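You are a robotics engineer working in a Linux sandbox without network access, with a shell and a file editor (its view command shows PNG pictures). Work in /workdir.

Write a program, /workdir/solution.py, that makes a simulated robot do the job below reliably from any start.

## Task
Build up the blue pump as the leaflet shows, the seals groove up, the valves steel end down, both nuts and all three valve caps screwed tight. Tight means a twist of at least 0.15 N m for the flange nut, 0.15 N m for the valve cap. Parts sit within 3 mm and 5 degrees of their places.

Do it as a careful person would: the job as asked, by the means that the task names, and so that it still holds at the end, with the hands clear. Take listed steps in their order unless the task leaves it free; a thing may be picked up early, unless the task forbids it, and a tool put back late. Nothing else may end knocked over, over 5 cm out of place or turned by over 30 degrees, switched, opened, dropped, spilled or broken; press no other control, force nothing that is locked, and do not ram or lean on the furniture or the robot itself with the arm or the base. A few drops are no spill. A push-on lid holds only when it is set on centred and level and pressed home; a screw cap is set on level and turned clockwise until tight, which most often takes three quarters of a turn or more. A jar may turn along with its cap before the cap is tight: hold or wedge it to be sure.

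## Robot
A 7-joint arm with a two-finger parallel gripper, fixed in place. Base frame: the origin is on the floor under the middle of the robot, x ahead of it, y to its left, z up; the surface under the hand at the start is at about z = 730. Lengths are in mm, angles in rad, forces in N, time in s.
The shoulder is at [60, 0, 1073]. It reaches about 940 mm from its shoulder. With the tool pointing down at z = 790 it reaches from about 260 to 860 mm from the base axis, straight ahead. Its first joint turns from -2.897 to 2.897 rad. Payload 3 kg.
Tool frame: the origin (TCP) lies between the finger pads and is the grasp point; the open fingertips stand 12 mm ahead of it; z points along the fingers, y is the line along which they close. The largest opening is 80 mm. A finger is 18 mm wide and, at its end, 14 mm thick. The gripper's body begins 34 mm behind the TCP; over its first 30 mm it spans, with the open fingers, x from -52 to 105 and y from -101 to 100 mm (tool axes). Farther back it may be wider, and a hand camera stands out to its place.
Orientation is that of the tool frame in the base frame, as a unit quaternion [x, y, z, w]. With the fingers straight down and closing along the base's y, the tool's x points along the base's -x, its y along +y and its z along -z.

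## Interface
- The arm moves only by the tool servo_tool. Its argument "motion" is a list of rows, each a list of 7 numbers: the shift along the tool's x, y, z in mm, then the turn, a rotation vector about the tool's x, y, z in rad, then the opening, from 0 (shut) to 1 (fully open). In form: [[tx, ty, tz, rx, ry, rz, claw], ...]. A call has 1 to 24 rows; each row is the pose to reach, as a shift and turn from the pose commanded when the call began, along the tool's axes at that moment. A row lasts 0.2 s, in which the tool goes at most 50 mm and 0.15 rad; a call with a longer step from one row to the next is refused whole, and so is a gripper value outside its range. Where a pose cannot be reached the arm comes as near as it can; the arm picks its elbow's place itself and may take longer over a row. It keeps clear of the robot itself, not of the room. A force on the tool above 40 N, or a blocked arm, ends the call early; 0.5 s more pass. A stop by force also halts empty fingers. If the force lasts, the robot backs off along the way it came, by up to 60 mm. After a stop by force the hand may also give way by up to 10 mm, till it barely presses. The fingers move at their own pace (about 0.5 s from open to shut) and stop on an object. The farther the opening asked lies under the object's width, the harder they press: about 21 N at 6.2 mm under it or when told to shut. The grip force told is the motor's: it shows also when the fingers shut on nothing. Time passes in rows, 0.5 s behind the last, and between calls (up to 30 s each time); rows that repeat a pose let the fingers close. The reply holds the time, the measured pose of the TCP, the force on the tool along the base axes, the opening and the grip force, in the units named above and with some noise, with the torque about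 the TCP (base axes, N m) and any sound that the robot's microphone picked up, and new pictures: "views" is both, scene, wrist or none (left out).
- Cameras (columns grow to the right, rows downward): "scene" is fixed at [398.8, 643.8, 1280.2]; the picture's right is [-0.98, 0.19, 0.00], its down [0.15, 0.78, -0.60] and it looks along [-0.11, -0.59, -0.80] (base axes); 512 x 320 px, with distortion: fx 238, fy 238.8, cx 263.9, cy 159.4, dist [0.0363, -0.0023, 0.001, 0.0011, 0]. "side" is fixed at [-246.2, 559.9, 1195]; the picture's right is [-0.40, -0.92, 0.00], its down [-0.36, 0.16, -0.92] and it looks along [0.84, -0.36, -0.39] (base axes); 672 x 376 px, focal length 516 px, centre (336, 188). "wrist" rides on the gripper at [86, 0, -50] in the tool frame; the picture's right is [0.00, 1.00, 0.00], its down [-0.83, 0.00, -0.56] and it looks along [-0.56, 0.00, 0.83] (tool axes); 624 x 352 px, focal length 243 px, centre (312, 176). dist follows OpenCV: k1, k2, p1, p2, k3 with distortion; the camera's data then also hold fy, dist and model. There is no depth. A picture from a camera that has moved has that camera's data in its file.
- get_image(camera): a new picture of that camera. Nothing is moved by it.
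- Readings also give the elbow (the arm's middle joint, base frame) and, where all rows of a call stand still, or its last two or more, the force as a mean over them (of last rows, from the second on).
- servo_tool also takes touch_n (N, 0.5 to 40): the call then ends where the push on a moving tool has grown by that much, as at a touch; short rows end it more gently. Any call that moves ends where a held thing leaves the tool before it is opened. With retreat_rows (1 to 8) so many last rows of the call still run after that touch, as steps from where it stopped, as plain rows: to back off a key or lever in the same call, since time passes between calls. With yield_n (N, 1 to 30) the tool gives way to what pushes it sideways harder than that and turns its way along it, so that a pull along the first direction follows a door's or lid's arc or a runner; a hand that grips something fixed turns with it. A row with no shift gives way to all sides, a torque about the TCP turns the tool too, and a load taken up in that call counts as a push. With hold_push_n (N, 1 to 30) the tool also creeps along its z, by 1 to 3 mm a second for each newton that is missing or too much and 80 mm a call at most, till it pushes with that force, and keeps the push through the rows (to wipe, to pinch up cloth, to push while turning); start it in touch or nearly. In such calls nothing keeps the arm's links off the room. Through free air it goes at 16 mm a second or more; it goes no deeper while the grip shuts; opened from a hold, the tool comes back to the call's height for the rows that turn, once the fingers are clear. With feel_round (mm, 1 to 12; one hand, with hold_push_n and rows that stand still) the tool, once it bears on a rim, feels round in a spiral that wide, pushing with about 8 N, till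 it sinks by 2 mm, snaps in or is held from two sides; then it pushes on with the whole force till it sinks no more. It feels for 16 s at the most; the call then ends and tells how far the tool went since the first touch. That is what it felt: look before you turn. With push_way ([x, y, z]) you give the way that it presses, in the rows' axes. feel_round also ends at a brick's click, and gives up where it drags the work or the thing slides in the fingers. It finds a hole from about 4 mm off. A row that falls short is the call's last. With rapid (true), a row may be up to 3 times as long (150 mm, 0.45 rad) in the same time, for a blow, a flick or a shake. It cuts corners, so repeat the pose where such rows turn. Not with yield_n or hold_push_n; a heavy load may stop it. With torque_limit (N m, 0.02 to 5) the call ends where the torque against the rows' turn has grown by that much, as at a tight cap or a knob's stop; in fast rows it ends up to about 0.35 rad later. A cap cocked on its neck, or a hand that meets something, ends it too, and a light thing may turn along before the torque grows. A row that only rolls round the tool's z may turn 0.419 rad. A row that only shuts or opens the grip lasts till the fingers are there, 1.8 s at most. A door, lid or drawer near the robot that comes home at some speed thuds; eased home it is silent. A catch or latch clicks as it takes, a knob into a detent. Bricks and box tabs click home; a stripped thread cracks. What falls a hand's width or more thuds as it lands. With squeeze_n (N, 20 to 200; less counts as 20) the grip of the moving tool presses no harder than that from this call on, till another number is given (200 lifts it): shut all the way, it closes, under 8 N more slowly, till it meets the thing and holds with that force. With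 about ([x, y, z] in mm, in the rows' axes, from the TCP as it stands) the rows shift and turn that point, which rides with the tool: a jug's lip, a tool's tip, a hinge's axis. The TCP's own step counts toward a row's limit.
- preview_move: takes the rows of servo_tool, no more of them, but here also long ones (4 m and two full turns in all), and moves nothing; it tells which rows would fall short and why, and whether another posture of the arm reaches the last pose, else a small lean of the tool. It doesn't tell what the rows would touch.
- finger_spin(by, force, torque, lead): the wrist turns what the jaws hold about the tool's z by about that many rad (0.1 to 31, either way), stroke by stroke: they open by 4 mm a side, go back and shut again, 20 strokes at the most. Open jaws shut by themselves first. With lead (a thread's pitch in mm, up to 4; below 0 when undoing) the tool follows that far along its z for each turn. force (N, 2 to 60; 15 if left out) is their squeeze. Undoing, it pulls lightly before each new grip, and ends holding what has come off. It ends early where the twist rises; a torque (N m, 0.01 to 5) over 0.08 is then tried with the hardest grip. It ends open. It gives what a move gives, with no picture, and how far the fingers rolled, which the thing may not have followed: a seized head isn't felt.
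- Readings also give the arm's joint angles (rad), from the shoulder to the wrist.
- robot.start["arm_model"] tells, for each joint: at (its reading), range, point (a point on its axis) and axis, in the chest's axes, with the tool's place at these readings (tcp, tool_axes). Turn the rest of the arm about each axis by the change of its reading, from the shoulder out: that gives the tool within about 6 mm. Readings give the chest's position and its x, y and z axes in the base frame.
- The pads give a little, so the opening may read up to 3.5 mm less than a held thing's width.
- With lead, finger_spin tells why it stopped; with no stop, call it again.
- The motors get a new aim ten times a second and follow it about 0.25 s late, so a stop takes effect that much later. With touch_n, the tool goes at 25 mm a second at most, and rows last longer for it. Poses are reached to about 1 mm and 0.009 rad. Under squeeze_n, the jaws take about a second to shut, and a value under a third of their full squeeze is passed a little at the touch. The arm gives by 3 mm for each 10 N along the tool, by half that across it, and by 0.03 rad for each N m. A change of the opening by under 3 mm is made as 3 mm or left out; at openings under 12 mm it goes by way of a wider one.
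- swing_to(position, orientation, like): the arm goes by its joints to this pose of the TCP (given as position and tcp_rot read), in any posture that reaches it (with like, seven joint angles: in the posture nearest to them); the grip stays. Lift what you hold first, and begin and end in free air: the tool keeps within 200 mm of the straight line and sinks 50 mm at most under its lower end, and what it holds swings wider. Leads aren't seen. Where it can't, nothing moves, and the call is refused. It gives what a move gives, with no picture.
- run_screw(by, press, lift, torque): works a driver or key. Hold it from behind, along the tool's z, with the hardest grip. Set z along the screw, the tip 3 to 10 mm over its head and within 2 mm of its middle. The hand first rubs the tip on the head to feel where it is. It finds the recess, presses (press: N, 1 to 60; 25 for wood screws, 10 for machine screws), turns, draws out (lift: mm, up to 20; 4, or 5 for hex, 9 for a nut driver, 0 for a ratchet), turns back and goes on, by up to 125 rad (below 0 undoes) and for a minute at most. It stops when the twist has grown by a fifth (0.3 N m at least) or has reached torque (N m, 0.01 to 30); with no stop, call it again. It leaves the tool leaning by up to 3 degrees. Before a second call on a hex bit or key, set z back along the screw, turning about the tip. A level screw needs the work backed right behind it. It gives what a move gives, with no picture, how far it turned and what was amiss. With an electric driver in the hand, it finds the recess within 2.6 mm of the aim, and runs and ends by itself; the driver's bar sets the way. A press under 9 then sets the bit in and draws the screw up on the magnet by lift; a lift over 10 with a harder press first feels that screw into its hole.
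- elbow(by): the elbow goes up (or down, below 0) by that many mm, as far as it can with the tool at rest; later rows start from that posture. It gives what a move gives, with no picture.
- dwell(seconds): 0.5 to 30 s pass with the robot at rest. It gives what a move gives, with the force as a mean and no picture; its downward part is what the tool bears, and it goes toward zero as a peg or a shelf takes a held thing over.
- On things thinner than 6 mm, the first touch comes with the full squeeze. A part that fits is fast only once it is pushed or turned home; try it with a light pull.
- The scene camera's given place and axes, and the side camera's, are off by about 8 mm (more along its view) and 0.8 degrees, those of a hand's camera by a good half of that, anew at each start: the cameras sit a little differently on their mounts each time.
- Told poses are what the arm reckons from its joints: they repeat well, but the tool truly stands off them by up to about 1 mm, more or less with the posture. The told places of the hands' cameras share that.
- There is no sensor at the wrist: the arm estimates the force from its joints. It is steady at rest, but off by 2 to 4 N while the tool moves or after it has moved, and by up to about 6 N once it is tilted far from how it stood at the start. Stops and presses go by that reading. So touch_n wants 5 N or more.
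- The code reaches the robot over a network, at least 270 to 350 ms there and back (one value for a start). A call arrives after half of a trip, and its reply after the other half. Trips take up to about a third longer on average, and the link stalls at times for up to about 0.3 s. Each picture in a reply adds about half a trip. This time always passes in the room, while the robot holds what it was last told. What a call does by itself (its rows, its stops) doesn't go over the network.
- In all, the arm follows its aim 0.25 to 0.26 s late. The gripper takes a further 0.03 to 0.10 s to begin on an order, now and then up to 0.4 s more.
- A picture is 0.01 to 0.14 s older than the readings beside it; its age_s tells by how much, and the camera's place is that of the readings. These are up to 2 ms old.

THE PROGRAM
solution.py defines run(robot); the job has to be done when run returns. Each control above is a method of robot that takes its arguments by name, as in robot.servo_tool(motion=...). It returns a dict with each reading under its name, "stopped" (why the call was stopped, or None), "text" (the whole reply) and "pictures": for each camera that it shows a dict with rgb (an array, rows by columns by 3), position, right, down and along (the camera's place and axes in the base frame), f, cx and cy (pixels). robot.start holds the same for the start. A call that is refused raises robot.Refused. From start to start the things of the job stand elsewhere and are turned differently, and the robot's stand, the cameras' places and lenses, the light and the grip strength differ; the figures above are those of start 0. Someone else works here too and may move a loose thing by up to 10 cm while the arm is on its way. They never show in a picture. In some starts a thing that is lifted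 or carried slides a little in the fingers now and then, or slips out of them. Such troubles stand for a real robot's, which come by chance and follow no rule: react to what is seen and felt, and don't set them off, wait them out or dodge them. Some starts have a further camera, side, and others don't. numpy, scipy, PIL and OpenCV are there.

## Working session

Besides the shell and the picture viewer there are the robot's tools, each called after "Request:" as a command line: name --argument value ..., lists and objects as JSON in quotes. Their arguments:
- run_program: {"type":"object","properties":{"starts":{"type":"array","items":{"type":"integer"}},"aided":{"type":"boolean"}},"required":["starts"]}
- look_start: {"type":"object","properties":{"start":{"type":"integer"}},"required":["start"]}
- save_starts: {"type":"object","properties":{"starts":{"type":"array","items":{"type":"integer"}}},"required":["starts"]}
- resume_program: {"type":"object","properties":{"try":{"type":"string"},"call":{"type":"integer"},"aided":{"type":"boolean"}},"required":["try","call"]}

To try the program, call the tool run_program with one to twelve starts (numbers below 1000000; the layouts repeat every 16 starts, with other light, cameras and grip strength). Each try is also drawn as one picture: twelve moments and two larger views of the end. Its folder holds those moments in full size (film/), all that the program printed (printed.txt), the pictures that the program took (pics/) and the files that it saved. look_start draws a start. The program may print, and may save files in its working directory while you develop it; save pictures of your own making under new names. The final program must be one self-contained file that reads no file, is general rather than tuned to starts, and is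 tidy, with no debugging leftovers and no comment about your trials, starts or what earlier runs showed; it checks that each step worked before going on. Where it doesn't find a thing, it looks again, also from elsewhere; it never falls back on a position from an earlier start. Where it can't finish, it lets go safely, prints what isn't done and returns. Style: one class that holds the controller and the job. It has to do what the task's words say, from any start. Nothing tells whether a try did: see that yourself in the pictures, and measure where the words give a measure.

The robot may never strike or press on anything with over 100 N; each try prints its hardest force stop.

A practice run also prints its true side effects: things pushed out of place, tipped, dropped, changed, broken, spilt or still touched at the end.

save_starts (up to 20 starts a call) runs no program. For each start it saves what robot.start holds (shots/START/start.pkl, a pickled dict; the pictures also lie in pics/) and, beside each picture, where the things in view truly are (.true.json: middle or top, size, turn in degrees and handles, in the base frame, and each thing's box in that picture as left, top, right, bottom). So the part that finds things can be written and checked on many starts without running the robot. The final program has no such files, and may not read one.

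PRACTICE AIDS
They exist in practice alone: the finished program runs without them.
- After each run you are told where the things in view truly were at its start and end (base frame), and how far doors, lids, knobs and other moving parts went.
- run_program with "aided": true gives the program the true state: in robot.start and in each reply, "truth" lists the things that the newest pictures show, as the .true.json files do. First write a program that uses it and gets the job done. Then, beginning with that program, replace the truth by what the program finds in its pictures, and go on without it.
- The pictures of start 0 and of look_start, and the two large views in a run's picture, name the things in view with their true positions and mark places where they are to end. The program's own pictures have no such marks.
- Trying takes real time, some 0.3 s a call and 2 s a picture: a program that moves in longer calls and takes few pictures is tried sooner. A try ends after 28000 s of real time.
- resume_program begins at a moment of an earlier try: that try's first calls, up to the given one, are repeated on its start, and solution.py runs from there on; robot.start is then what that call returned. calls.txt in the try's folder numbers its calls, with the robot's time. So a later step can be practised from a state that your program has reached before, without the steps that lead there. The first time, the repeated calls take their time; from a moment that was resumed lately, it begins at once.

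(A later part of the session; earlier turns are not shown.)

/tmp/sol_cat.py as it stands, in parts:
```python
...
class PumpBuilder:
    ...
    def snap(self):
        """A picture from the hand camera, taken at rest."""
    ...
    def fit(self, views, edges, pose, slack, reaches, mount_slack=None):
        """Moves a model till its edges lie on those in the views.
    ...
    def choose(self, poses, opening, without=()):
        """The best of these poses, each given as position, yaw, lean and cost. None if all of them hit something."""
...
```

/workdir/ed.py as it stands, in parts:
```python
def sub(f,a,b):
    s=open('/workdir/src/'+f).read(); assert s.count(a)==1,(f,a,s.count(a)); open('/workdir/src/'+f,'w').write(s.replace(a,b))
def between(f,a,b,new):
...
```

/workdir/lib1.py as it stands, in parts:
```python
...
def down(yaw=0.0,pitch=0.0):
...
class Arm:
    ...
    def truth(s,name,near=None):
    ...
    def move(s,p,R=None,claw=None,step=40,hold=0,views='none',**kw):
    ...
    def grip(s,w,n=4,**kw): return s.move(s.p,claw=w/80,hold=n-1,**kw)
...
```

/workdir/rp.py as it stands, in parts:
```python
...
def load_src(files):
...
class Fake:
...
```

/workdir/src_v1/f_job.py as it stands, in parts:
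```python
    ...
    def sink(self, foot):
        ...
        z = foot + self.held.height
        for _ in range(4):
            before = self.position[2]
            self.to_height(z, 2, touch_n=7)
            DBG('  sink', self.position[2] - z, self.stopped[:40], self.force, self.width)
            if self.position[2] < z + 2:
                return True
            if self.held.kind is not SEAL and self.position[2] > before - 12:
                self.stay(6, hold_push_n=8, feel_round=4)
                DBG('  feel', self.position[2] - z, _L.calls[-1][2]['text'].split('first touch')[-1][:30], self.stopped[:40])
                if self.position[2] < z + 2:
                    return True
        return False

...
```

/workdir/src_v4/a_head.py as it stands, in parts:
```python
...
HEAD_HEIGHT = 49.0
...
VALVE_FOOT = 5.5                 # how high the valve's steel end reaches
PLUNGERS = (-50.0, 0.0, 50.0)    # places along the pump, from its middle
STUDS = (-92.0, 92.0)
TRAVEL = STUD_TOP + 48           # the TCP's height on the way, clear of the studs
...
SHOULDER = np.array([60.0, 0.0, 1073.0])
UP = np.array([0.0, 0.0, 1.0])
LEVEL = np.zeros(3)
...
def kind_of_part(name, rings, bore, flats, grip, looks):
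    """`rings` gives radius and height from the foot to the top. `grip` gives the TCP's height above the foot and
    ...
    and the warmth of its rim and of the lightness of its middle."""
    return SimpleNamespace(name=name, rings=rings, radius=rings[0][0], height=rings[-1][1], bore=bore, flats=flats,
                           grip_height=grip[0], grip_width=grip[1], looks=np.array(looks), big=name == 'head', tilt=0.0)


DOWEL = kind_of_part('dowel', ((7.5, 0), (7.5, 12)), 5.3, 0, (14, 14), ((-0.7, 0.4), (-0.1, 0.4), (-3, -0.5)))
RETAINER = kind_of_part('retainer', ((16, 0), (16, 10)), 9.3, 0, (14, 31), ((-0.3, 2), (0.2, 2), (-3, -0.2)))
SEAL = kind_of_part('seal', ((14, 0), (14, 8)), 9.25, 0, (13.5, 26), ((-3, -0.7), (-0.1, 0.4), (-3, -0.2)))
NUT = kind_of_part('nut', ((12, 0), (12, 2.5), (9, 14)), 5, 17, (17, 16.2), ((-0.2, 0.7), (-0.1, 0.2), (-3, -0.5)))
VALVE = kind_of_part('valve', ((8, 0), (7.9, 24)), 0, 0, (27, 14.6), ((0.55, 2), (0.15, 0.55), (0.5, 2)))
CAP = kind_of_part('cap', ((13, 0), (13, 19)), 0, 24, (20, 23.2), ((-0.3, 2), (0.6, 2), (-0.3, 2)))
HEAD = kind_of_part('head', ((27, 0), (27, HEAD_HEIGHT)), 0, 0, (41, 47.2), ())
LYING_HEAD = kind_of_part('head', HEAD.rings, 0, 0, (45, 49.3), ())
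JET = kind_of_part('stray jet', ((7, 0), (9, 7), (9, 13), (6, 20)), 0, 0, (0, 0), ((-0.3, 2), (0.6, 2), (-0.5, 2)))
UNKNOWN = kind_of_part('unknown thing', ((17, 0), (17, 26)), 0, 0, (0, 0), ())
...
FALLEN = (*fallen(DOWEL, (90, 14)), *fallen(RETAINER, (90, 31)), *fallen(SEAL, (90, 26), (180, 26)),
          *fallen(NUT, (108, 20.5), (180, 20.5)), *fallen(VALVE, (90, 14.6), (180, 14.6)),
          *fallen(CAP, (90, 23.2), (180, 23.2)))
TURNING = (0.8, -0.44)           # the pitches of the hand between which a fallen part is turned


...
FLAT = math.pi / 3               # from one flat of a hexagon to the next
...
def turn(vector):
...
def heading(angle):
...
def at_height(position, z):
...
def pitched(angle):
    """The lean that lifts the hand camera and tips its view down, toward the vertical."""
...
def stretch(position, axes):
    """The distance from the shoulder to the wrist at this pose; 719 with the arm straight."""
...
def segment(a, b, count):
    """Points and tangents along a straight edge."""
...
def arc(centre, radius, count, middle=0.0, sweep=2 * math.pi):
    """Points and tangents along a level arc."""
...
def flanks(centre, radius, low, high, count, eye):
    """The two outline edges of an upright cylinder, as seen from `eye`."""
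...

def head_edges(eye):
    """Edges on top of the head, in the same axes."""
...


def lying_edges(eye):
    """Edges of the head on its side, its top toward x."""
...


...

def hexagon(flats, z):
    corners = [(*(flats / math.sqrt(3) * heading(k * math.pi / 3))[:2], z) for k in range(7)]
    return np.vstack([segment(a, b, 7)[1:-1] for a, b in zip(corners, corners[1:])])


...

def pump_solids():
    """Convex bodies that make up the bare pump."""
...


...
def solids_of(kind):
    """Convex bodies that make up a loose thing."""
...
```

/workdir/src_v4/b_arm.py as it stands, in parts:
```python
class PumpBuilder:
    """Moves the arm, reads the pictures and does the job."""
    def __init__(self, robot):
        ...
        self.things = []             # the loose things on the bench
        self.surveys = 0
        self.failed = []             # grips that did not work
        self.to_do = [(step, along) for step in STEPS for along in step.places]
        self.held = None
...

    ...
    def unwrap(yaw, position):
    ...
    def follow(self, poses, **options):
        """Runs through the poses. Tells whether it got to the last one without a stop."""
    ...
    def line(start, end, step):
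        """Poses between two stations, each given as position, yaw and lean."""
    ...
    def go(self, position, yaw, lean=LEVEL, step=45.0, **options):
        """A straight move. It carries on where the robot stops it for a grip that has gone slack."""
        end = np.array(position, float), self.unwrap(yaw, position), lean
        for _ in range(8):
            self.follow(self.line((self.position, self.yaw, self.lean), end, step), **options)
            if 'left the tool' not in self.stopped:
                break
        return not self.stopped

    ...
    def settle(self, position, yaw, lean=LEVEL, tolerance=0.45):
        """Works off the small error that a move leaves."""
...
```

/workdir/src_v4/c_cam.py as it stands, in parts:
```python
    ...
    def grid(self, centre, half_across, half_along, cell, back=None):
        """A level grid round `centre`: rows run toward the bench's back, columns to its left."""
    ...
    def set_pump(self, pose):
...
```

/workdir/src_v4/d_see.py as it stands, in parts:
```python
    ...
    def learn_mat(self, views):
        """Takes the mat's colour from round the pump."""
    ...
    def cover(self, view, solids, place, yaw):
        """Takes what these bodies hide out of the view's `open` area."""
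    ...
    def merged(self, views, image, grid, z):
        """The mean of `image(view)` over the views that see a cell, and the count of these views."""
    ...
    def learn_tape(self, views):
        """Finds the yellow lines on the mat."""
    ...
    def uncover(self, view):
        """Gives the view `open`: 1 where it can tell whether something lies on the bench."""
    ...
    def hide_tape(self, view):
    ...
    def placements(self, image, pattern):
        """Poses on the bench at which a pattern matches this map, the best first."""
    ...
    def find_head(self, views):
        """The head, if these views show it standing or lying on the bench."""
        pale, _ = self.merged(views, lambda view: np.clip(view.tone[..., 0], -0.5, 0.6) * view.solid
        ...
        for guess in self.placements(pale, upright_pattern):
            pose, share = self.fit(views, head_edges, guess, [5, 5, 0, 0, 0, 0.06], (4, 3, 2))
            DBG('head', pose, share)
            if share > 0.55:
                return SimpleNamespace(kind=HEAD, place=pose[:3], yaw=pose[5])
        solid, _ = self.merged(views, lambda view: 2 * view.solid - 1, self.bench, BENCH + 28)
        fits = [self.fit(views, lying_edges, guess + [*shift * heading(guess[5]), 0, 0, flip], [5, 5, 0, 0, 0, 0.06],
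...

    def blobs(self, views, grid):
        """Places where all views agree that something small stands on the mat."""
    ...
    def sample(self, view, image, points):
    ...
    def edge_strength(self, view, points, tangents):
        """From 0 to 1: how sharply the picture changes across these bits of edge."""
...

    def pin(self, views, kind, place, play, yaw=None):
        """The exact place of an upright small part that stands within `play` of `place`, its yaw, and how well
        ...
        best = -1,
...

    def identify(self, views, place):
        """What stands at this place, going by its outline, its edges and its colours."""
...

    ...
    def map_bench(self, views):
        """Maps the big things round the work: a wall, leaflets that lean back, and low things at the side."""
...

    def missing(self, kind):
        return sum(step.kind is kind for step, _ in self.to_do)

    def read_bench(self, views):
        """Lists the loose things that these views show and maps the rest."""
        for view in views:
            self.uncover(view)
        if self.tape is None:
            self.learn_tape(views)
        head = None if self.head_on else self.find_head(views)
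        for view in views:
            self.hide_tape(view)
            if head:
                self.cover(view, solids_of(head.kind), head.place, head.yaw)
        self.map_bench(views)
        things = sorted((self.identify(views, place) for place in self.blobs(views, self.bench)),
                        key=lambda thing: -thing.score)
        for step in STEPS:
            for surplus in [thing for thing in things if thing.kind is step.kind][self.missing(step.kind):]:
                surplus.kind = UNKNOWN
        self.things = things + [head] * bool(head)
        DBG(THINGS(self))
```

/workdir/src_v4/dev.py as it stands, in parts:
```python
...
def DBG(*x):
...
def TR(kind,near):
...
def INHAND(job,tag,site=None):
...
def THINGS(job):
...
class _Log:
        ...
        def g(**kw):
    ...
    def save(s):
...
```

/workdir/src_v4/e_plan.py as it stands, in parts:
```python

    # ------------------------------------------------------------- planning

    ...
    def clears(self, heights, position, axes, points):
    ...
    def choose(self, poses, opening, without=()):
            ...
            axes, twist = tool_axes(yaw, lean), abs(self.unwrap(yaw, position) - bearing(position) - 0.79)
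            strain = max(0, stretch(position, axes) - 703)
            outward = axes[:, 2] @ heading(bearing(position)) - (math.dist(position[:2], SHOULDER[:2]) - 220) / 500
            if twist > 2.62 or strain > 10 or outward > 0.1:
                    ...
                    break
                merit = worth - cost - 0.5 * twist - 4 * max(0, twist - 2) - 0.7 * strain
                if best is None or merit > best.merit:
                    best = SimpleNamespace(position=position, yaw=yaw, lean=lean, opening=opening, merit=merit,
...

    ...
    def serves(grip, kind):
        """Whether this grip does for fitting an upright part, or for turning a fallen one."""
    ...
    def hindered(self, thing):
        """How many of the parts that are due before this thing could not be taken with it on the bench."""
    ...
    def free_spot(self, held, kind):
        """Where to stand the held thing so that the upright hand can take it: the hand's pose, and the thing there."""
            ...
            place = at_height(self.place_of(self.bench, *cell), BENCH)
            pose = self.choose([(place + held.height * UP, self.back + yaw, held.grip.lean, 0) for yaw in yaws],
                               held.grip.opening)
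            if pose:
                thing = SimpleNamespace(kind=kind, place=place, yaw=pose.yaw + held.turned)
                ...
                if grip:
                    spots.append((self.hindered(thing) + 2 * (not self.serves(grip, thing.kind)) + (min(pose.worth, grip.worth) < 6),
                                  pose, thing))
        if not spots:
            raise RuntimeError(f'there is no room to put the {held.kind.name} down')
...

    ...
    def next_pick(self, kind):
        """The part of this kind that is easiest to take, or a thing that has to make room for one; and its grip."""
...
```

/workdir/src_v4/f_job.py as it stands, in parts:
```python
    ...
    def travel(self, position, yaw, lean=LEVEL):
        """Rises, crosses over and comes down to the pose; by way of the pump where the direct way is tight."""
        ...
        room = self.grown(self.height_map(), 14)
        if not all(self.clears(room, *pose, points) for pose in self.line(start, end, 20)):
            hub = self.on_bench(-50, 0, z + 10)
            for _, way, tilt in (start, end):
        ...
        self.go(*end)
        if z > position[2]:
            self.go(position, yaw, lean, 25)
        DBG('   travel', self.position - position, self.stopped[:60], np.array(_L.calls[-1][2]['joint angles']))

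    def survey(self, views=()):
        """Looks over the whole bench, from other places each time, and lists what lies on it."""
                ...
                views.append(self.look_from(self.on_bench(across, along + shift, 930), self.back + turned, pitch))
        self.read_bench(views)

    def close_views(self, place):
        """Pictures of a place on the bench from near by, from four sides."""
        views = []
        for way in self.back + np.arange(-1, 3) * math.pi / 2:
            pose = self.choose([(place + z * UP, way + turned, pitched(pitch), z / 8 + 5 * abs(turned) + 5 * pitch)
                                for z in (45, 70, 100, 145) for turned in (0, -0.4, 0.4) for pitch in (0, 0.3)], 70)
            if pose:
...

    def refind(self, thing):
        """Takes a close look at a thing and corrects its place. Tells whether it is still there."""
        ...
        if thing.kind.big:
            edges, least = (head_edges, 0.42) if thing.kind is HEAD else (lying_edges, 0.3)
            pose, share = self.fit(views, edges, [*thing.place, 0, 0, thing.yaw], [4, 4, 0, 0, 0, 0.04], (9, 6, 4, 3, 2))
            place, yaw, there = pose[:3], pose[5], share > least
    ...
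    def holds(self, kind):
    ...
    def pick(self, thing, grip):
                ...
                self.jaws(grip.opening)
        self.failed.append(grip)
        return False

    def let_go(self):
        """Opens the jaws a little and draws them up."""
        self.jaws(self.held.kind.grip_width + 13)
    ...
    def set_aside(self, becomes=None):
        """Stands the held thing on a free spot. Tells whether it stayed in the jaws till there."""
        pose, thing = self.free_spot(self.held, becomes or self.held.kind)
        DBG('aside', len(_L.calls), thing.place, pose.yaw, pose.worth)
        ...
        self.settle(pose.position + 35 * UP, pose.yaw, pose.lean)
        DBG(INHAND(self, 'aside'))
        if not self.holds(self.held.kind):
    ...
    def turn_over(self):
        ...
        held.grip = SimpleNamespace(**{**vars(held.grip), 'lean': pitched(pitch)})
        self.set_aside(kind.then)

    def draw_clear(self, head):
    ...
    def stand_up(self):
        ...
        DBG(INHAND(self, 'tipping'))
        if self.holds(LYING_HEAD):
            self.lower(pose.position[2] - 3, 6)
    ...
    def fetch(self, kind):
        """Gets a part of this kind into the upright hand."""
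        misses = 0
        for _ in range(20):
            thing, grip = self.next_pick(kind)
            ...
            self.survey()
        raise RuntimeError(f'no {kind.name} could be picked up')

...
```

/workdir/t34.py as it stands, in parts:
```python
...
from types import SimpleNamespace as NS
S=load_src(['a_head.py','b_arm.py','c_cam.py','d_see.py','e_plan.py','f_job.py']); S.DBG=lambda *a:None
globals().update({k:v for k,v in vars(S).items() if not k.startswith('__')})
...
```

```bash
cd /workdir && cat > /tmp/e1.py <<'E'
import sys; sys.path.insert(0,'/workdir')
from ed import *
sub('a_head.py',"""    return SimpleNamespace(name=name, rings=rings, radius=rings[0][0], height=rings[-1][1], bore=bore, flats=flats,
                           grip_height=grip[0], grip_width=grip[1], looks=np.array(looks), big=name == 'head', tilt=0.0)
""","""    kind = SimpleNamespace(name=name, rings=rings, radius=rings[0][0], height=rings[-1][1], bore=bore, flats=flats,
                           grip_height=grip[0], grip_width=grip[1], looks=np.array(looks), big=name == 'head', tilt=0.0)
    kind.upright, kind.middle = kind, kind.height / 2
    return kind
""")
sub('a_head.py',"""TURNING = (0.8, -0.44)           # the pitches of the hand between which a fallen part is turned
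""","""SMALL = (DOWEL, RETAINER, SEAL, NUT, VALVE, CAP)
TURNING = (0.9, -0.5)            # the pitches of the hand between which a fallen part is turned

# The drums of a part, each as radius, lower and upper end; and its bores at the foot and at the top.
SHAPES = {'dowel': ([(7.5, 0, 12)], (5.3, 5.3)),
          'retainer': ([(16, 0, 10)], (9.3, 9.3)),
          'seal': ([(14, 0, 8)], (9.25, 9.25)),
          'nut': ([(12, 0, 2.2), (8.5, 3, 13.5)], (5, 5)),
          'valve': ([(8, 0, VALVE_FOOT), (7.9, VALVE_FOOT, 24)], (3.8, 0)),
          'cap': ([(10, 0, 4.5), (13, 4.5, 7), (12, 7, 18.5)], (8.3, 0))}

# What tells the ends of a part apart: the tone (lightness or warmth) that is higher on one ring than on another,
# by how much at least, and the two rings, each as radius and height.
MARKS = {'seal': (0, 0.2, (10, 8), (11.5, 8)), 'valve': (2, 0.0, (7.9, 21.5), (8, 2.7))}
""")
sub('a_head.py',"""def hexagon(flats, z):
    corners = [(*(flats / math.sqrt(3) * heading(k * math.pi / 3))[:2], z) for k in range(7)]
""","""def hexagon(flats, z, start=0.0):
    corners = [at_height(flats / math.sqrt(3) * heading(start + k * FLAT), z) for k in range(7)]
""")
sub('a_head.py',"""def pump_solids():""",'''def drum_edges(kind, eye):
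    """All edges of a small part, in its own frame; a hexagon lies on a flat."""
    part = kind.upright
    drums, bores = SHAPES[part.name]
    edges = [arc((0, 0, z), bore, 16) for bore, z in zip(bores, (0, part.height)) if bore]
    for radius, low, high in drums:
        if 2 * radius != part.flats:
            edges.append(arc((0, 0, low), radius, 24))
            if high - low > 5:
                edges += [arc((0, 0, high), radius, 24),
                          flanks(np.zeros(2), radius, low, high, round((high - low) / 2), eye)]
        elif not kind.tilt:
            edges.append(hexagon(part.flats, high))
        elif kind.tilt < math.pi:
            corners = [part.flats / math.sqrt(3) * heading((k + 0.5) * FLAT) for k in range(6)]
            edges += [hexagon(part.flats, high, FLAT / 2), *[segment(c + low * UP, c + high * UP, 4) for c in corners]]
    return np.vstack(edges)


def fallen_edges(kind, eye, edges=None):
    """The edges that `eye` sees of a small part as it lies, from the spot under its middle, its top toward x.
    `edges`, in the part's own frame, narrows the choice."""
    axes = turn([0, kind.tilt, 0])
    foot = kind.middle * UP - kind.upright.height / 2 * axes[:, 2]
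    eye = (eye - foot) @ axes
    edges = drum_edges(kind, eye) if edges is None else edges
    way = eye - edges[:, None, :3]
    rays = edges[:, None, :3] + np.arange(1, 30)[:, None] * way / np.linalg.norm(way, axis=2, keepdims=True)
    out, up = np.hypot(rays[..., 0], rays[..., 1]), rays[..., 2]
    hidden = [(out < radius - 0.3) & (up > low) & (up < high) for radius, low, high in SHAPES[kind.name][0]]
    edges = edges[~np.any(hidden, (0, 2))]
    return np.hstack([foot + edges[:, :3] @ axes.T, edges[:, 3:] @ axes.T])


def pump_solids():''')
between('d_see.py','    def pin(self','    def identify(','''    def pin(self, views, kind, place, play, model=part_edges, yaws=None):
        """The exact place of a small part that is within `play` of `place`, its yaw, and how well its edges match."""
        steps = np.arange(-play, play + 0.1, 0.5 if play < 6 else 1.0)
        shifts = np.array([(x, y, 0) for x in steps for y in steps])
        ways = 36 if 0 < kind.tilt < math.pi else 6 if kind.flats else 1
        best = -1,
        for yaw in yaws or np.arange(ways) * math.pi / 18:
            axes, total, count = turn(yaw * UP), 0, 1e-6
            for view in views:
                edges = model(kind, (view.eye - place) @ axes)
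                strength, clear = self.edge_strength(view, place + shifts[:, None] + edges[:, :3] @ axes.T,
                                                     edges[:, 3:] @ axes.T)
                total, count = total + strength.sum(1), count + np.maximum(clear.sum(1), len(edges) / 2)
            merit = total / count
            if merit.max() > best[0]:
                best = merit.max(), [*(place + shifts[merit.argmax()]), 0, 0, yaw]
        pose, share = self.fit(views, lambda eye: model(kind, eye), best[1], [1, 1, 0, 0, 0, 0.1 * (ways > 1)],
                               (1.5, 1.5))
        return pose[:3], pose[5], best[0], share

    def marked(self, views, kind, place, yaw):
        """Above 0 where the colours bear out that a part's ends are where this pose has them, below 0 where not."""
        if kind.name not in MARKS:
            return 0.0
        channel, least, *rings = MARKS[kind.name]
        axes, tones = turn(yaw * UP), []
        for radius, z in rings:
            seen = [(view, fallen_edges(kind, (view.eye - place) @ axes, arc((0, 0, z), radius, 32))[:, :3])
                    for view in views]
            tones.append([tone[channel] for view, points in seen if len(points)
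                          for tone in self.sample(view, view.tone, place + points @ axes.T)])
        return np.clip(np.mean(tones[0]) - np.mean(tones[1]) - least, -0.2, 0.2) if all(tones) else 0.0

    def recognise(self, views, place):
        """The part that these close views show at this place, in whatever way it lies. None if it is no part."""
        best = SimpleNamespace(kind=None, score=0.39)
        for kind in (*SMALL, *FALLEN):
            fits = [self.pin(views, kind, place, 10, fallen_edges)]
            if 0 < kind.tilt < math.pi:
                fits.append(self.pin(views, kind, fits[0][0], 2, fallen_edges, [fits[0][1] + math.pi]))
            for spot, yaw, strength, _ in fits:
                ring = arc(spot + kind.middle * UP, 0.7 * kind.upright.radius, 16)[:, :3]
                brass = np.median([self.sample(view, view.tone, ring)[:, 2] for view in views]) > 0.55
                score = strength + 0.3 * self.marked(views, kind, spot, yaw)
                if score > best.score and (brass == (kind.upright is CAP) or kind.upright is RETAINER):
                    best = SimpleNamespace(kind=kind, place=spot, yaw=yaw, score=score)
        return best if best.kind else None

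''')
between('d_see.py','    def missing(self','    # ------------------------------------------------------------- planning','''    def missing(self, kind):
        return sum(step.kind is kind for step, _ in self.to_do)

    def lacking(self, kind):
        """How many parts of this kind are still to be fitted but not known to lie on the bench."""
        return self.missing(kind) - sum(thing.kind.name == kind.name for thing in self.things)

    def read_bench(self, views):
        """Lists the loose things that these views show and maps the rest. At first the parts stand as they were
        laid out; what turns up later may have fallen, and counts as unknown till it is seen from near by."""
        for view in views:
            self.uncover(view)
        first = self.tape is None
        if first:
            self.learn_tape(views)
        head = None if self.head_on else self.find_head(views)
        for view in views:
            self.hide_tape(view)
            if head:
                self.cover(view, solids_of(head.kind), head.place, head.yaw)
        self.map_bench(views)
        known = [thing for thing in self.things if thing.kind.grip_width and not thing.kind.big]
        self.things = known + [head] * bool(head)
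        places = [place for place in self.blobs(views, self.bench)
                  if all(math.dist(place, thing.place) > 14 for thing in known)]
        for thing in sorted((self.identify(views, place) for place in places), key=lambda thing: -thing.score):
            if thing.kind is not JET and not (first and self.lacking(thing.kind) > 0):
                thing.kind = UNKNOWN
            if first and not thing.kind.grip_width:
                self.passed_over.append(thing.place)
            self.things.append(thing)
        DBG(THINGS(self))

''')
sub('b_arm.py',"""        self.surveys = 0
""","""        self.surveys = 0
        self.passed_over = []        # places at which a thing was taken for no part, once for each time
""")
sub('f_job.py',"""        self.read_bench(views)

""","""        self.read_bench(views)
        strangers = [thing for thing in self.things if not thing.kind.grip_width]
        strangers.sort(key=lambda thing: sum(math.dist(thing.place, place) < 10 for place in self.passed_over))
        for thing in strangers[:4]:
            if any(self.lacking(kind) > 0 for kind in SMALL):
                self.inspect(thing)

""")
between('f_job.py','    def close_views(','    def refind(','''    def inspect(self, thing):
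        """Looks at an unknown thing from near by, from four sides, and lists it as a part if it is one that lacks."""
        views = []
        for way in self.back + np.arange(-1, 3) * math.pi / 2:
            pose = self.choose([(thing.place + z * UP, way + turned, pitched(pitch), z / 8 + 5 * (abs(turned) + pitch))
                                for z in (45, 70, 100, 145) for turned in (0, -0.4, 0.4) for pitch in (0, 0.3)], 70)
            if pose:
                self.opening = pose.opening
                self.travel(pose.position, pose.yaw, pose.lean)
                views.append(self.snap())
                self.uncover(views[-1])
        part = views and self.recognise(views, thing.place)
        DBG('inspect', len(_L.calls), thing.place[:2], len(views), part and (part.kind.name, round(part.kind.tilt, 2), part.place[:2], round(part.yaw, 2), round(part.score, 2)), part and TR(part.kind, part.place))
        if part and self.lacking(part.kind.upright) > 0 and not any(
                other.kind.grip_width and math.dist(other.place, part.place) < 10 for other in self.things):
            thing.kind, thing.place, thing.yaw = part.kind, part.place, part.yaw
        else:
            self.passed_over.append(thing.place)

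''')
E
python3 /tmp/e1.py && grep -h '^things' runs/04[5-7]*/out.txt | awk '{u=gsub(/unk\(/,"");j=gsub(/str\(/,""); print u,j}' | sort | uniq -c | sort -rn | head -12; grep -n 'lacking\|missing' src/*.py | head -20
```

```text
src/d_see.py:256:    def missing(self, kind):
src/d_see.py:274:            for surplus in [thing for thing in things if thing.kind is step.kind][self.missing(step.kind):]:
src/f_job.py:379:            left = ', '.join(f'{self.missing(step.kind)} x {step.kind.name}' for step in STEPS if self.missing(step.kind))Traceback (most recent call last):
  File "/tmp/e1.py", line 115, in <module>
    between('d_see.py','    def missing(self','    # ------------------------------------------------------------- planning','''    def missing(self, kind):
    ~~~~~~~^^^^^^^^^^^^^^^^^^^^^^^^^^^^^^^^^^^^^^^^^^^^^^^^^^^^^^^^^^^^^^^^^^^^^^^^^^^^^^^^^^^^^^^^^^^^^^^^^^^^^^^^^^^^^^^^^^^^^^^^^^^^^^^^^^^^^^^^^^^^^^^^^
            return sum(step.kind is kind for step, _ in self.to_do)
            ^^^^^^^^^^^^^^^^^^^^^^^^^^^^^^^^^^^^^^^^^^^^^^^^^^^^^^^
    ...<30 lines>...
    
    
    ''')
    ^^^^
  File "/workdir/ed.py", line 4, in between
    s=open('/workdir/src/'+f).read(); i=s.index(a); j=s.index(b,i) if b else len(s); open('/workdir/src/'+f,'w').write(s[:i]+new+s[j:])
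                                                      ~~~~~~~^^^^^
ValueError: substring not found
```

```bash
cd /workdir && tail -3 src/d_see.py; head -3 src/e_plan.py; cp src_v4/*.py src/ && sed -i "s/between('d_see.py','    def missing(self','    # ------------------------------------------------------------- planning',/between('d_see.py','    def missing(self',None,/" /tmp/e1.py && python3 /tmp/e1.py && tail -4 src/d_see.py && grep -h '^things' runs/04[5-7]*/out.txt | awk '{u=gsub(/unk\(/,"");j=gsub(/str\(/,""); print u,j}' | sort | uniq -c | sort -rn | head -12
```

```text
                surplus.kind = UNKNOWN
        self.things = things + [head] * bool(head)
        DBG(THINGS(self))

    # ------------------------------------------------------------- planning

                self.passed_over.append(thing.place)
            self.things.append(thing)
        DBG(THINGS(self))

     28 2 2
     27 1 2
     21 0 2
     10 3 2
      7 4 2
      4 5 2
      1 6 2
```

```bash
cd /workdir && cat > /tmp/e2.py <<'E'
import sys; sys.path.insert(0,'/workdir')
from ed import *
sub('b_arm.py','''        """A straight move. It carries on where the robot stops it for a grip that has gone slack."""
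        end = np.array(position, float), self.unwrap(yaw, position), lean
        for _ in range(8):
            self.follow(self.line((self.position, self.yaw, self.lean), end, step), **options)
            if 'left the tool' not in self.stopped:
                break
''','''        """A straight move. It carries on where the robot stops it for a grip that has gone slack, or for a
        posture out of which the arm is still working its way."""
        end = np.array(position, float), self.unwrap(yaw, position), lean
        for _ in range(12):
            before = self.position
            self.follow(self.line((self.position, self.yaw, self.lean), end, step), **options)
            if not ('left the tool' in self.stopped or 'reach' in self.stopped and math.dist(before, self.position) > 4):
                break
''')
sub('a_head.py',"""UP = np.array""","""REACH = (220, 703)               # between which distances from the shoulder the wrist moves freely
UP = np.array""")
sub('e_plan.py',"""            strain = max(0, stretch(position, axes) - 703)
""","""            reaches = [stretch(at_height(position, z), axes) for z in (position[2], TRAVEL - 20)]
            strain, cramp = max(0, reaches[0] - REACH[1]), max(0, REACH[0] - min(reaches))
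""")
sub('e_plan.py',"- 0.7 * strain\n","- 0.7 * strain - 0.3 * cramp\n")
sub('e_plan.py',"""            pose = self.choose([(place + held.height * UP, self.back + yaw, held.grip.lean, 0) for yaw in yaws],
                               held.grip.opening)
""","""            pose = math.dist(place[:2], SHOULDER[:2]) > 325 and self.choose(
                [(place + held.height * UP, self.back + yaw, held.grip.lean, 0) for yaw in yaws], held.grip.opening)
""")
sub('e_plan.py',"""                    spots.append((self.hindered(thing) + 2 * (not self.serves(grip, thing.kind)) + (min(pose.worth, grip.worth) < 6),
                                  pose, thing))
""","""                    flaws = 2 * (not self.serves(grip, kind)) + (min(pose.worth, grip.worth) < 6) + (pose.merit < 0)
                    spots.append((self.hindered(thing) + flaws, pose, thing))
""")
sub('f_job.py',"""        if not all(self.clears(room, *pose, points) for pose in self.line(start, end, 20)):
""","""        if not all(self.clears(room, *pose, points) and stretch(*pose) > REACH[0] for pose in self.line(start, end, 20)):
""")
sub('f_job.py',"""        if z > position[2]:
            self.go(position, yaw, lean, 25)
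""","""        if z > position[2] and math.dist(self.position[:2], position[:2]) < 20:
            self.go(position, yaw, lean, 25)
""")
sub('f_job.py',"""        self.failed.append(grip)
        return False
""","""        self.failed.append(grip)
        if not kind.big:
            thing.kind = UNKNOWN
        return False
""")
between('f_job.py',"        pose, thing = self.free_spot(self.held, becomes","        DBG(INHAND(self, 'aside'))","""        for _ in range(4):
            pose, thing = self.free_spot(self.held, becomes or self.held.kind)
            DBG('aside', len(_L.calls), thing.place, pose.yaw, pose.worth)
            self.travel(pose.position + 35 * UP, pose.yaw, pose.lean)
            self.settle(pose.position + 35 * UP, pose.yaw, pose.lean)
            if math.dist(self.position, pose.position + 35 * UP) < 6:
                break
            self.failed.append(pose)
        else:
            raise RuntimeError(f'no spot for the {self.held.kind.name} could be reached')
""")
sub('f_job.py',"""        self.set_aside(kind.then)
""","""        if self.set_aside(kind.then):
            self.things[-1].kind = UNKNOWN
""")
between('f_job.py',"        misses = 0\n","        raise RuntimeError(f'no {kind.name} could be picked","""        looks = 0
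        for _ in range(24):
            thing, grip = self.next_pick(kind)
            lying = next((other for other in self.things if other.kind is LYING_HEAD), None)
            cramped = not (grip and grip.worth) or thing is lying and grip.lean.any() and looks < 3
            if not (lying and cramped and self.draw_clear(lying)) and thing and self.pick(thing, grip):
                if thing.kind is kind and self.serves(grip, kind):
                    return
                if thing.kind.tilt and self.serves(grip, thing.kind):
                    self.turn_over()
                elif not (thing is lying and self.stand_up()) and self.set_aside():
                    continue
            looks += 1
            if looks > 10:
                break
            self.survey()
""")
E
python3 /tmp/e2.py && sh mk.sh && grep -n 'tilted.*head' runs/046_start18/out.txt runs/046_start21/out.txt | tail -8; grep -n '^things\|^head' runs/046_start18/out.txt | cut -c1-120 | tail -12
```

```text
runs/046_start18/out.txt:30:  !! tilted 101 ('alloy pump head', 189.0, -377.0, 754.0, 180)
runs/046_start21/out.txt:30:  !! tilted 110 ('alloy pump head', 350.0, -171.0, 754.0, 180)
137:head merits [0.39, 0.39, 0.38, 0.38, 0.37, 0.37, 0.37, 0.37]
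138:head [ 678.42 -155.93  730.      0.      0.     -0.77] 0.2
139:head [ 677.64 -155.94  730.      0.      0.     -0.83] 0.23
140:head [ 696.54 -189.19  730.      0.      0.     -0.49] 0.2
141:head [ 705.23 -196.33  730.      0.      0.     -0.33] 0.22
142:head [ 723.73 -206.59  730.      0.      0.     -0.69] 0.18
143:head [ 719.9  -208.81  730.      0.      0.     -1.1 ] 0.21
144:head [ 724.57 -203.21  730.      0.      0.     -0.62] 0.18
145:head [ 724.41 -203.01  730.      0.      0.     -0.96] 0.17
146:head merits [1.19, 1.15, 1.12, 1.06, 1.0, 0.96, 0.91, 0.88]
147:head lying [ 659.07 -215.96  730.      0.      0.     -2.23] [0.3, 0.29, 0.29, 0.29, 0.28, 0.28, 0.28, 0.28]
148:things cap(236,-718) nut(142,-692) cap(403,-650) ret(723,-527) dow(441,-274) nut(518,-592) ret(496,-524) ret(445,-60
```

```bash
cd /workdir && python3 - <<'E'
from zoom import *
sheet([crops('046_start18',(189,-377,779),101,140,3,half=125,size=400),crops('046_start21',(350,-171,779),110,150,3,half=125,size=400)])
E
```

```text
(no output)
```

View /workdir/v/a.png

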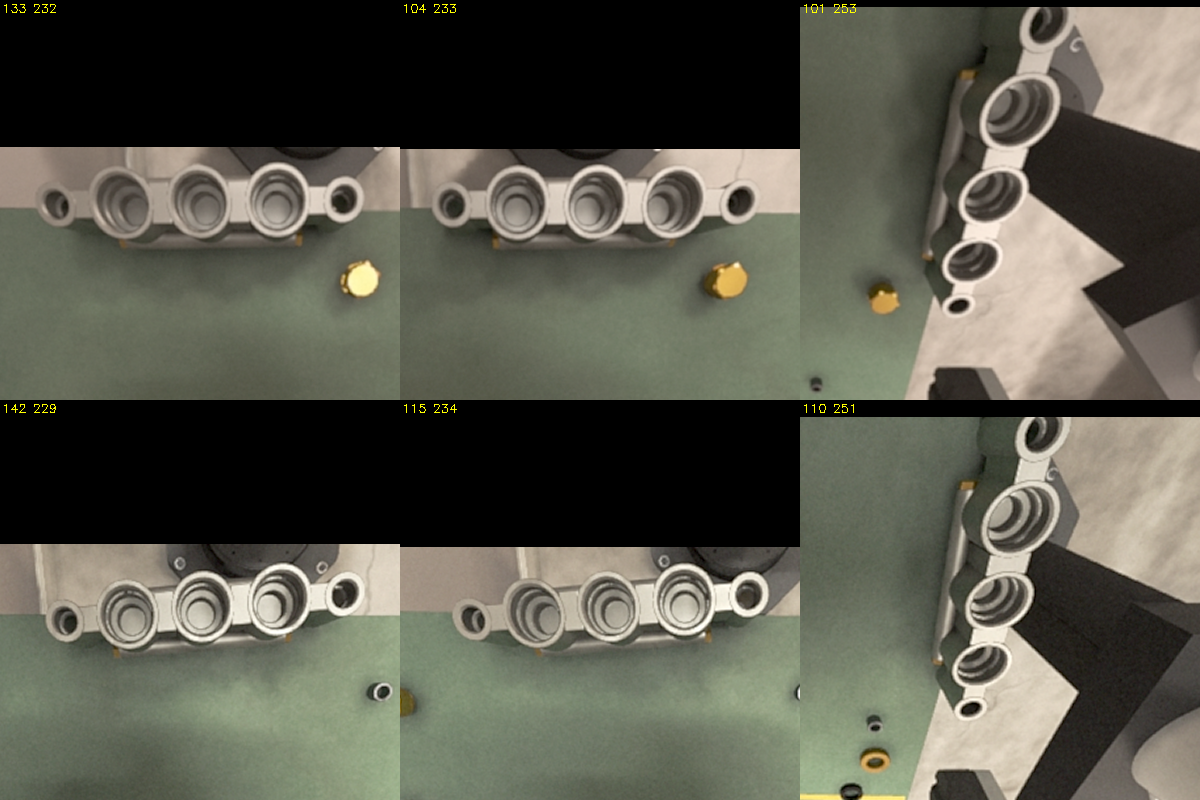

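```bash
cd /workdir && cat > /tmp/e3.py <<'E'
import sys; sys.path.insert(0,'/workdir')
from ed import *
sub('a_head.py',"""JET = kind""","""FLIPPED_HEAD = kind_of_part('head', HEAD.rings, 0, 0, (41, 39.2), ())
JET = kind""")
between('a_head.py','def head_edges(','def lying_edges','''def head_edges(eye, bores=(12, 5.4)):
    """Edges on top of the head, in the same axes."""
    bosses = [arc((0, y, HEAD_HEIGHT), radius, 24) for y in PLUNGERS for radius in (20, bores[0])]
    ears = [arc((0, y, HEAD_HEIGHT), radius, 16) for y in STUDS for radius in (12.5, bores[1])]
    return np.vstack(bosses + ears)


def flipped_edges(eye):
    """Edges of the head upside down."""
    return head_edges(eye, (16.4, 7.8))


''')
sub('d_see.py',"""            pose, share = self.fit(views, head_edges, guess, [5, 5, 0, 0, 0, 0.06], (4, 3, 2))
            DBG('head', pose, share)
            if share > 0.55:
                return SimpleNamespace(kind=HEAD, place=pose[:3], yaw=pose[5])
""","""            fits = [(*self.fit(views, edges, guess, [5, 5, 0, 0, 0, 0.06], (4, 3, 2)), kind)
                    for kind, edges in ((HEAD, head_edges), (FLIPPED_HEAD, flipped_edges))]
            pose, share, kind = max(fits, key=lambda fit: fit[1])
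            DBG('head', pose, fits[0][1], fits[1][1])
            if share > 0.55:
                return SimpleNamespace(kind=kind, place=pose[:3], yaw=pose[5])
""")
sub('d_see.py','if these views show it standing or lying on','if these views show it standing, upside down or lying on')
sub('f_job.py',"""            edges, least = (head_edges, 0.42) if thing.kind is HEAD else (lying_edges, 0.3)
""","""            edges, least = ((lying_edges, 0.3) if thing.kind is LYING_HEAD else
                            (head_edges if thing.kind is HEAD else flipped_edges, 0.42))
""")
sub('f_job.py',"if self.holds(LYING_HEAD):","if self.holds(self.held.kind):")
sub('f_job.py',"not (thing is lying and self.stand_up())","not (thing.kind.big and thing.kind is not HEAD and self.stand_up())")
E
python3 /tmp/e3.py && sh mk.sh && cat > t36.py <<'E'
from rp import *
import re,math
S=load_src(['a_head.py','b_arm.py','c_cam.py','d_see.py','e_plan.py','f_job.py']); dbg=S.DBG; S.DBG=lambda *a:None
for run,a,b in (('runs/046_start18',101,140),('runs/046_start21',110,150),('runs/046_start18',0,75),('runs/046_start21',0,75)):
    L=open(run+'/out.txt').read().split('\n')
    c=[l for l in L if l.startswith('calib')][-1]; A=[np.array(x.split(),float) for x in re.findall(r'\[(.*?)\]',c)]
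    f=Fake(run); S._L=f; job=S.PumpBuilder(f)
    W=[x for x in f.shots if x[0]=='wrist']
    V=[view(job,f,k) for k in range(15)]
    job.mount=A[1].copy(); pose,share=job.fit(V[1:],S.pump_edges,A[0],[5,5,0,0,0,0.02],(9,6,4,3,2,2,2),S.MOUNT_SLACK); job.set_pump(pose)
    job.learn_mat(V[1:7]); job.bench=job.grid(job.pump,350,440,2.0)
    ks=[k for k,x in enumerate(W) if a<=x[5]<=b]; ks=ks[:12] if a else list(range(15,27))
    vs=[view(job,f,k) for k in ks]
    t=[t for v in vs for t in (v.truth['things'] if isinstance(v.truth,dict) else v.truth) if 'head' in t['name']][-1]
    print(run,t['centre'],t['yaw'],t['tilt'],len(vs))
    for e in (S.head_edges,S.flipped_edges):
        print(job.fit(vs,e,[*t['centre'][:2],730,0,0,math.radians(t['yaw']+90)],[5,5,0,0,0,.06],(4,3,2)))
    for b0 in (15,15.5,16,16.5,17):
        print(b0,[round(job.fit(vs,lambda eye:S.head_edges(eye,(b0,b1)),[*t['centre'][:2],730,0,0,math.radians(t['yaw']+90)],[5,5,0,0,0,.06],(4,3,2))[1],2) for b1 in (7,7.5,8,8.5)]) if a else 0
    for v in vs: job.uncover(v)
    S.DBG=dbg; h=job.find_head(vs); S.DBG=lambda *a:None; print(h and (h.kind.grip_width,h.place))
E
python3 t36.py 2>&1 | cut -c1-150
```

```text
runs/046_start18 [189.0, -377.0, 754.0] 46.0 180 12
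(array([ 189.091, -377.339,  730.   ,    0.   ,    0.   ,    2.364]), np.float64(0.35701438848920863))
(array([ 189.068, -377.219,  730.   ,    0.   ,    0.   ,    2.375]), np.float64(0.40090497737556563))
15 [np.float64(0.37), np.float64(0.36), np.float64(0.4), np.float64(0.43)]
15.5 [np.float64(0.4), np.float64(0.4), np.float64(0.39), np.float64(0.4)]
16 [np.float64(0.41), np.float64(0.4), np.float64(0.41), np.float64(0.42)]
16.5 [np.float64(0.4), np.float64(0.41), np.float64(0.42), np.float64(0.43)]
17 [np.float64(0.45), np.float64(0.44), np.float64(0.49), np.float64(0.53)]
head merits [0.37, 0.37, 0.37, 0.37, 0.36, 0.36, 0.35, 0.35]
head [ 723.99  -200.811  730.       0.       0.      -0.543] 0.207 0.209
head [ 722.685 -201.62   730.       0.       0.      -1.032] 0.216 0.178
head [ 724.728 -202.33   730.       0.       0.      -0.612] 0.204 0.203
head [ 725.5   -202.045  730.       0.       0.      -0.959] 0.211 0.209
head [ 718.657 -194.639  730.       0.       0.      -0.685] 0.215 0.206
head [ 718.261 -195.743  730.       0.       0.      -0.899] 0.194 0.195
head [ 716.395 -192.984  730.       0.       0.      -0.747] 0.209 0.232
head [ 716.602 -194.479  730.       0.       0.      -0.821] 0.233 0.224
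head merits [1.12, 1.09, 1.05, 1.0, 0.94, 0.91, 0.84, 0.84]
head lying [ 662.737 -216.466  730.       0.       0.      -2.295] [0.31, 0.31, 0.3, 0.3, 0.3, 0.29, 0.29, 0.29]
None
runs/046_start21 [350.0, -171.0, 754.0] -85.0 180 12
(array([ 349.874, -171.744,  730.   ,    0.   ,    0.   ,    0.088]), np.float64(0.4812227074235808))
(array([ 350.21 , -171.328,  730.   ,    0.   ,    0.   ,    0.09 ]), np.float64(0.6185476815398075))
15 [np.float64(0.53), np.float64(0.53), np.float64(0.54), np.float64(0.52)]
15.5 [np.float64(0.58), np.float64(0.57), np.float64(0.57), np.float64(0.52)]
16 [np.float64(0.6), np.float64(0.6), np.float64(0.59), np.float64(0.54)]
16.5 [np.float64(0.62), np.float64(0.63), np.float64(0.61), np.float64(0.58)]
17 [np.float64(0.59), np.float64(0.61), np.float64(0.62), np.float64(0.6)]
head merits [0.37, 0.37, 0.37, 0.37, 0.36, 0.36, 0.36, 0.36]
head [534.552 269.839 730.      0.      0.      0.243] 0.266 0.265
head [534.762 269.866 730.      0.      0.     -0.245] 0.254 0.245
head [602.753 269.246 730.      0.      0.      0.178] 0.276 0.281
head [603.275 269.824 730.      0.      0.     -0.158] 0.234 0.245
head [529.004 269.601 730.      0.      0.      0.119] 0.288 0.268
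head [529.65  268.823 730.      0.      0.     -0.103] 0.248 0.237
head [537.767 269.693 730.      0.      0.      0.31 ] 0.244 0.244
head [537.958 268.987 730.      0.      0.     -0.3  ] 0.236 0.235
head merits [1.14, 1.11, 1.05, 1.01, 0.93, 0.91, 0.91, 0.89]
head lying [570.428 205.458 730.      0.      0.     -1.57 ] [0.38, 0.37, 0.37, 0.35, 0.35, 0.35, 0.35, 0.35]
None
runs/046_start18 [336.0, -422.0, 755.0] 62.0 0 12
(array([ 336.259, -423.332,  730.   ,    0.   ,    0.   ,    2.654]), np.float64(0.7418079096045198))
(array([ 336.31 , -423.4  ,  730.   ,    0.   ,    0.   ,    2.654]), np.float64(0.3745042492917847))
head merits [0.57, 0.39, 0.39, 0.38, 0.38, 0.38, 0.37, 0.37]
head [ 336.254 -423.329  730.       0.       0.      -0.487] 0.74 0.374
(47.2, array([ 336.254, -423.329,  730.   ]))
runs/046_start21 [490.0, -95.0, 755.0] -75.0 0 12
(array([489.964, -95.608, 730.   ,   0.   ,   0.   ,   0.271]), np.float64(0.8325))
(array([489.901, -95.687, 730.   ,   0.   ,   0.   ,   0.271]), np.float64(0.4386292834890966))
head merits [0.59, 0.44, 0.4, 0.4, 0.39, 0.39, 0.39, 0.39]
head [489.971 -95.601 730.      0.      0.      0.271] 0.834 0.444
(47.2, array([489.971, -95.601, 730.   ]))
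```

```bash
cd /workdir && cat > t37.py <<'E'
from rp import *
import re,math
S=load_src(['a_head.py','b_arm.py','c_cam.py','d_see.py','e_plan.py','f_job.py']); dbg=S.DBG; S.DBG=lambda *a:None
def prep(run):
    L=open(run+'/out.txt').read().split('\n')
    c=[l for l in L if l.startswith('calib')][-1]; A=[np.array(x.split(),float) for x in re.findall(r'\[(.*?)\]',c)]
    f=Fake(run); S._L=f; job=S.PumpBuilder(f)
    W=[x for x in f.shots if x[0]=='wrist']
    V=[view(job,f,k) for k in range(15)]
    job.mount=A[1].copy(); pose,share=job.fit(V[1:],S.pump_edges,A[0],[5,5,0,0,0,0.02],(9,6,4,3,2,2,2),S.MOUNT_SLACK); job.set_pump(pose)
    job.learn_mat(V[1:7]); job.bench=job.grid(job.pump,350,440,2.0); job.fixed=np.zeros(job.bench.shape,np.float32)
    return job,f,W,V
def things(v): return v.truth['things'] if isinstance(v.truth,dict) else v.truth
if __name__=='__main__':
  ims=[]
  for run,a,b in (('runs/046_start18',101,140),('runs/046_start21',110,150)):
    job,f,W,V=prep(run)
    ks=[k for k,x in enumerate(W) if a<=x[5]<=b][:13]
    vs=[view(job,f,k) for k in ks]
    for v in vs: job.uncover(v)
    t=[t for v in vs for t in things(v) if 'head' in t['name']][-1]
    p0=[*t['centre'][:2],730,0,0,math.radians(t['yaw']+90)]
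    for r0,b0,r1,b1 in ((20,16.4,12.5,7.8),(19.6,16.8,12.1,8.2),(19.3,17,11.8,8.4),(20,17,12.5,8.4)):
        e=lambda eye:np.vstack([S.arc((0,y,49),r,24) for y in S.PLUNGERS for r in (r0,b0)]+[S.arc((0,y,49),r,16) for y in S.STUDS for r in (r1,b1)])
        print(r0,b0,job.fit(vs,e,p0,[5,5,3,0,0,.06],(4,3,2)),job.fit(vs,e,p0,[5,5,0,0,0,.06],(4,3,2))[1])
    def flipped_pattern(across,along):
        boss,ear=[np.min([np.hypot(across,along-at) for at in places],0) for places in (S.PLUNGERS,S.STUDS)]
        rings,beside=[z/z.sum() for z in ((abs(boss-18.2)<1.8)|(abs(ear-10.2)<2),(abs(abs(boss-18.2)-4.5)<1.5)&(abs(across)>8)|(ear<6.5))]
        return rings-beside
    light,_=job.merged(vs,lambda v:np.clip(v.tone[...,0],-0.5,1.5),job.bench,779)
    S.DBG=dbg; G=job.placements(light,flipped_pattern); S.DBG=lambda *a:None
    print(t['centre'],[g[[0,1,5]] for g in G[:3]])
    ims.append(np.uint8(np.clip(light*100+80,0,255)))
  Image.fromarray(np.hstack(ims)).save('v/a.png')
E
python3 t37.py 2>&1 | cut -c1-170
```

```text
20 16.4 (array([ 189.217, -377.053,  728.773,    0.   ,    0.   ,    2.373]), np.float64(0.4873873873873874)) 0.40090497737556563
19.6 16.8 (array([ 188.868, -377.193,  728.99 ,    0.   ,    0.   ,    2.374]), np.float64(0.49321266968325794)) 0.4587488667271079
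19.3 17 (array([ 188.73 , -377.277,  729.505,    0.   ,    0.   ,    2.373]), np.float64(0.49501359927470534)) 0.4796010879419764
20 17 (array([ 189.244, -377.342,  728.601,    0.   ,    0.   ,    2.376]), np.float64(0.5533453887884268)) 0.5303717135086129
head merits [0.5, 0.25, 0.24, 0.21, 0.18, 0.18, 0.17, 0.17]
[189.0, -377.0, 754.0] [array([ 191.785, -378.794,   -0.751]), array([ 193.198, -380.21 ,   -0.821]), array([ 194.611, -381.625,   -0.681])]
20 16.4 (array([ 349.958, -171.7  ,  729.198,    0.   ,    0.   ,    0.088]), np.float64(0.6722027972027972)) 0.6185476815398075
19.6 16.8 (array([ 350.176, -171.475,  729.056,    0.   ,    0.   ,    0.09 ]), np.float64(0.6494755244755245)) 0.6097987751531059
19.3 17 (array([ 350.194, -171.217,  728.983,    0.   ,    0.   ,    0.089]), np.float64(0.6066433566433567)) 0.5538057742782152
20 17 (array([ 349.725, -171.232,  729.255,    0.   ,    0.   ,    0.094]), np.float64(0.6188811188811189)) 0.6026200873362445
head merits [0.52, 0.27, 0.2, 0.2, 0.17, 0.16, 0.16, 0.16]
[350.0, -171.0, 754.0] [array([ 350.537, -170.931,    0.107]), array([ 352.537, -170.927,    0.037]), array([ 358.537, -170.915,   -0.033])]
```

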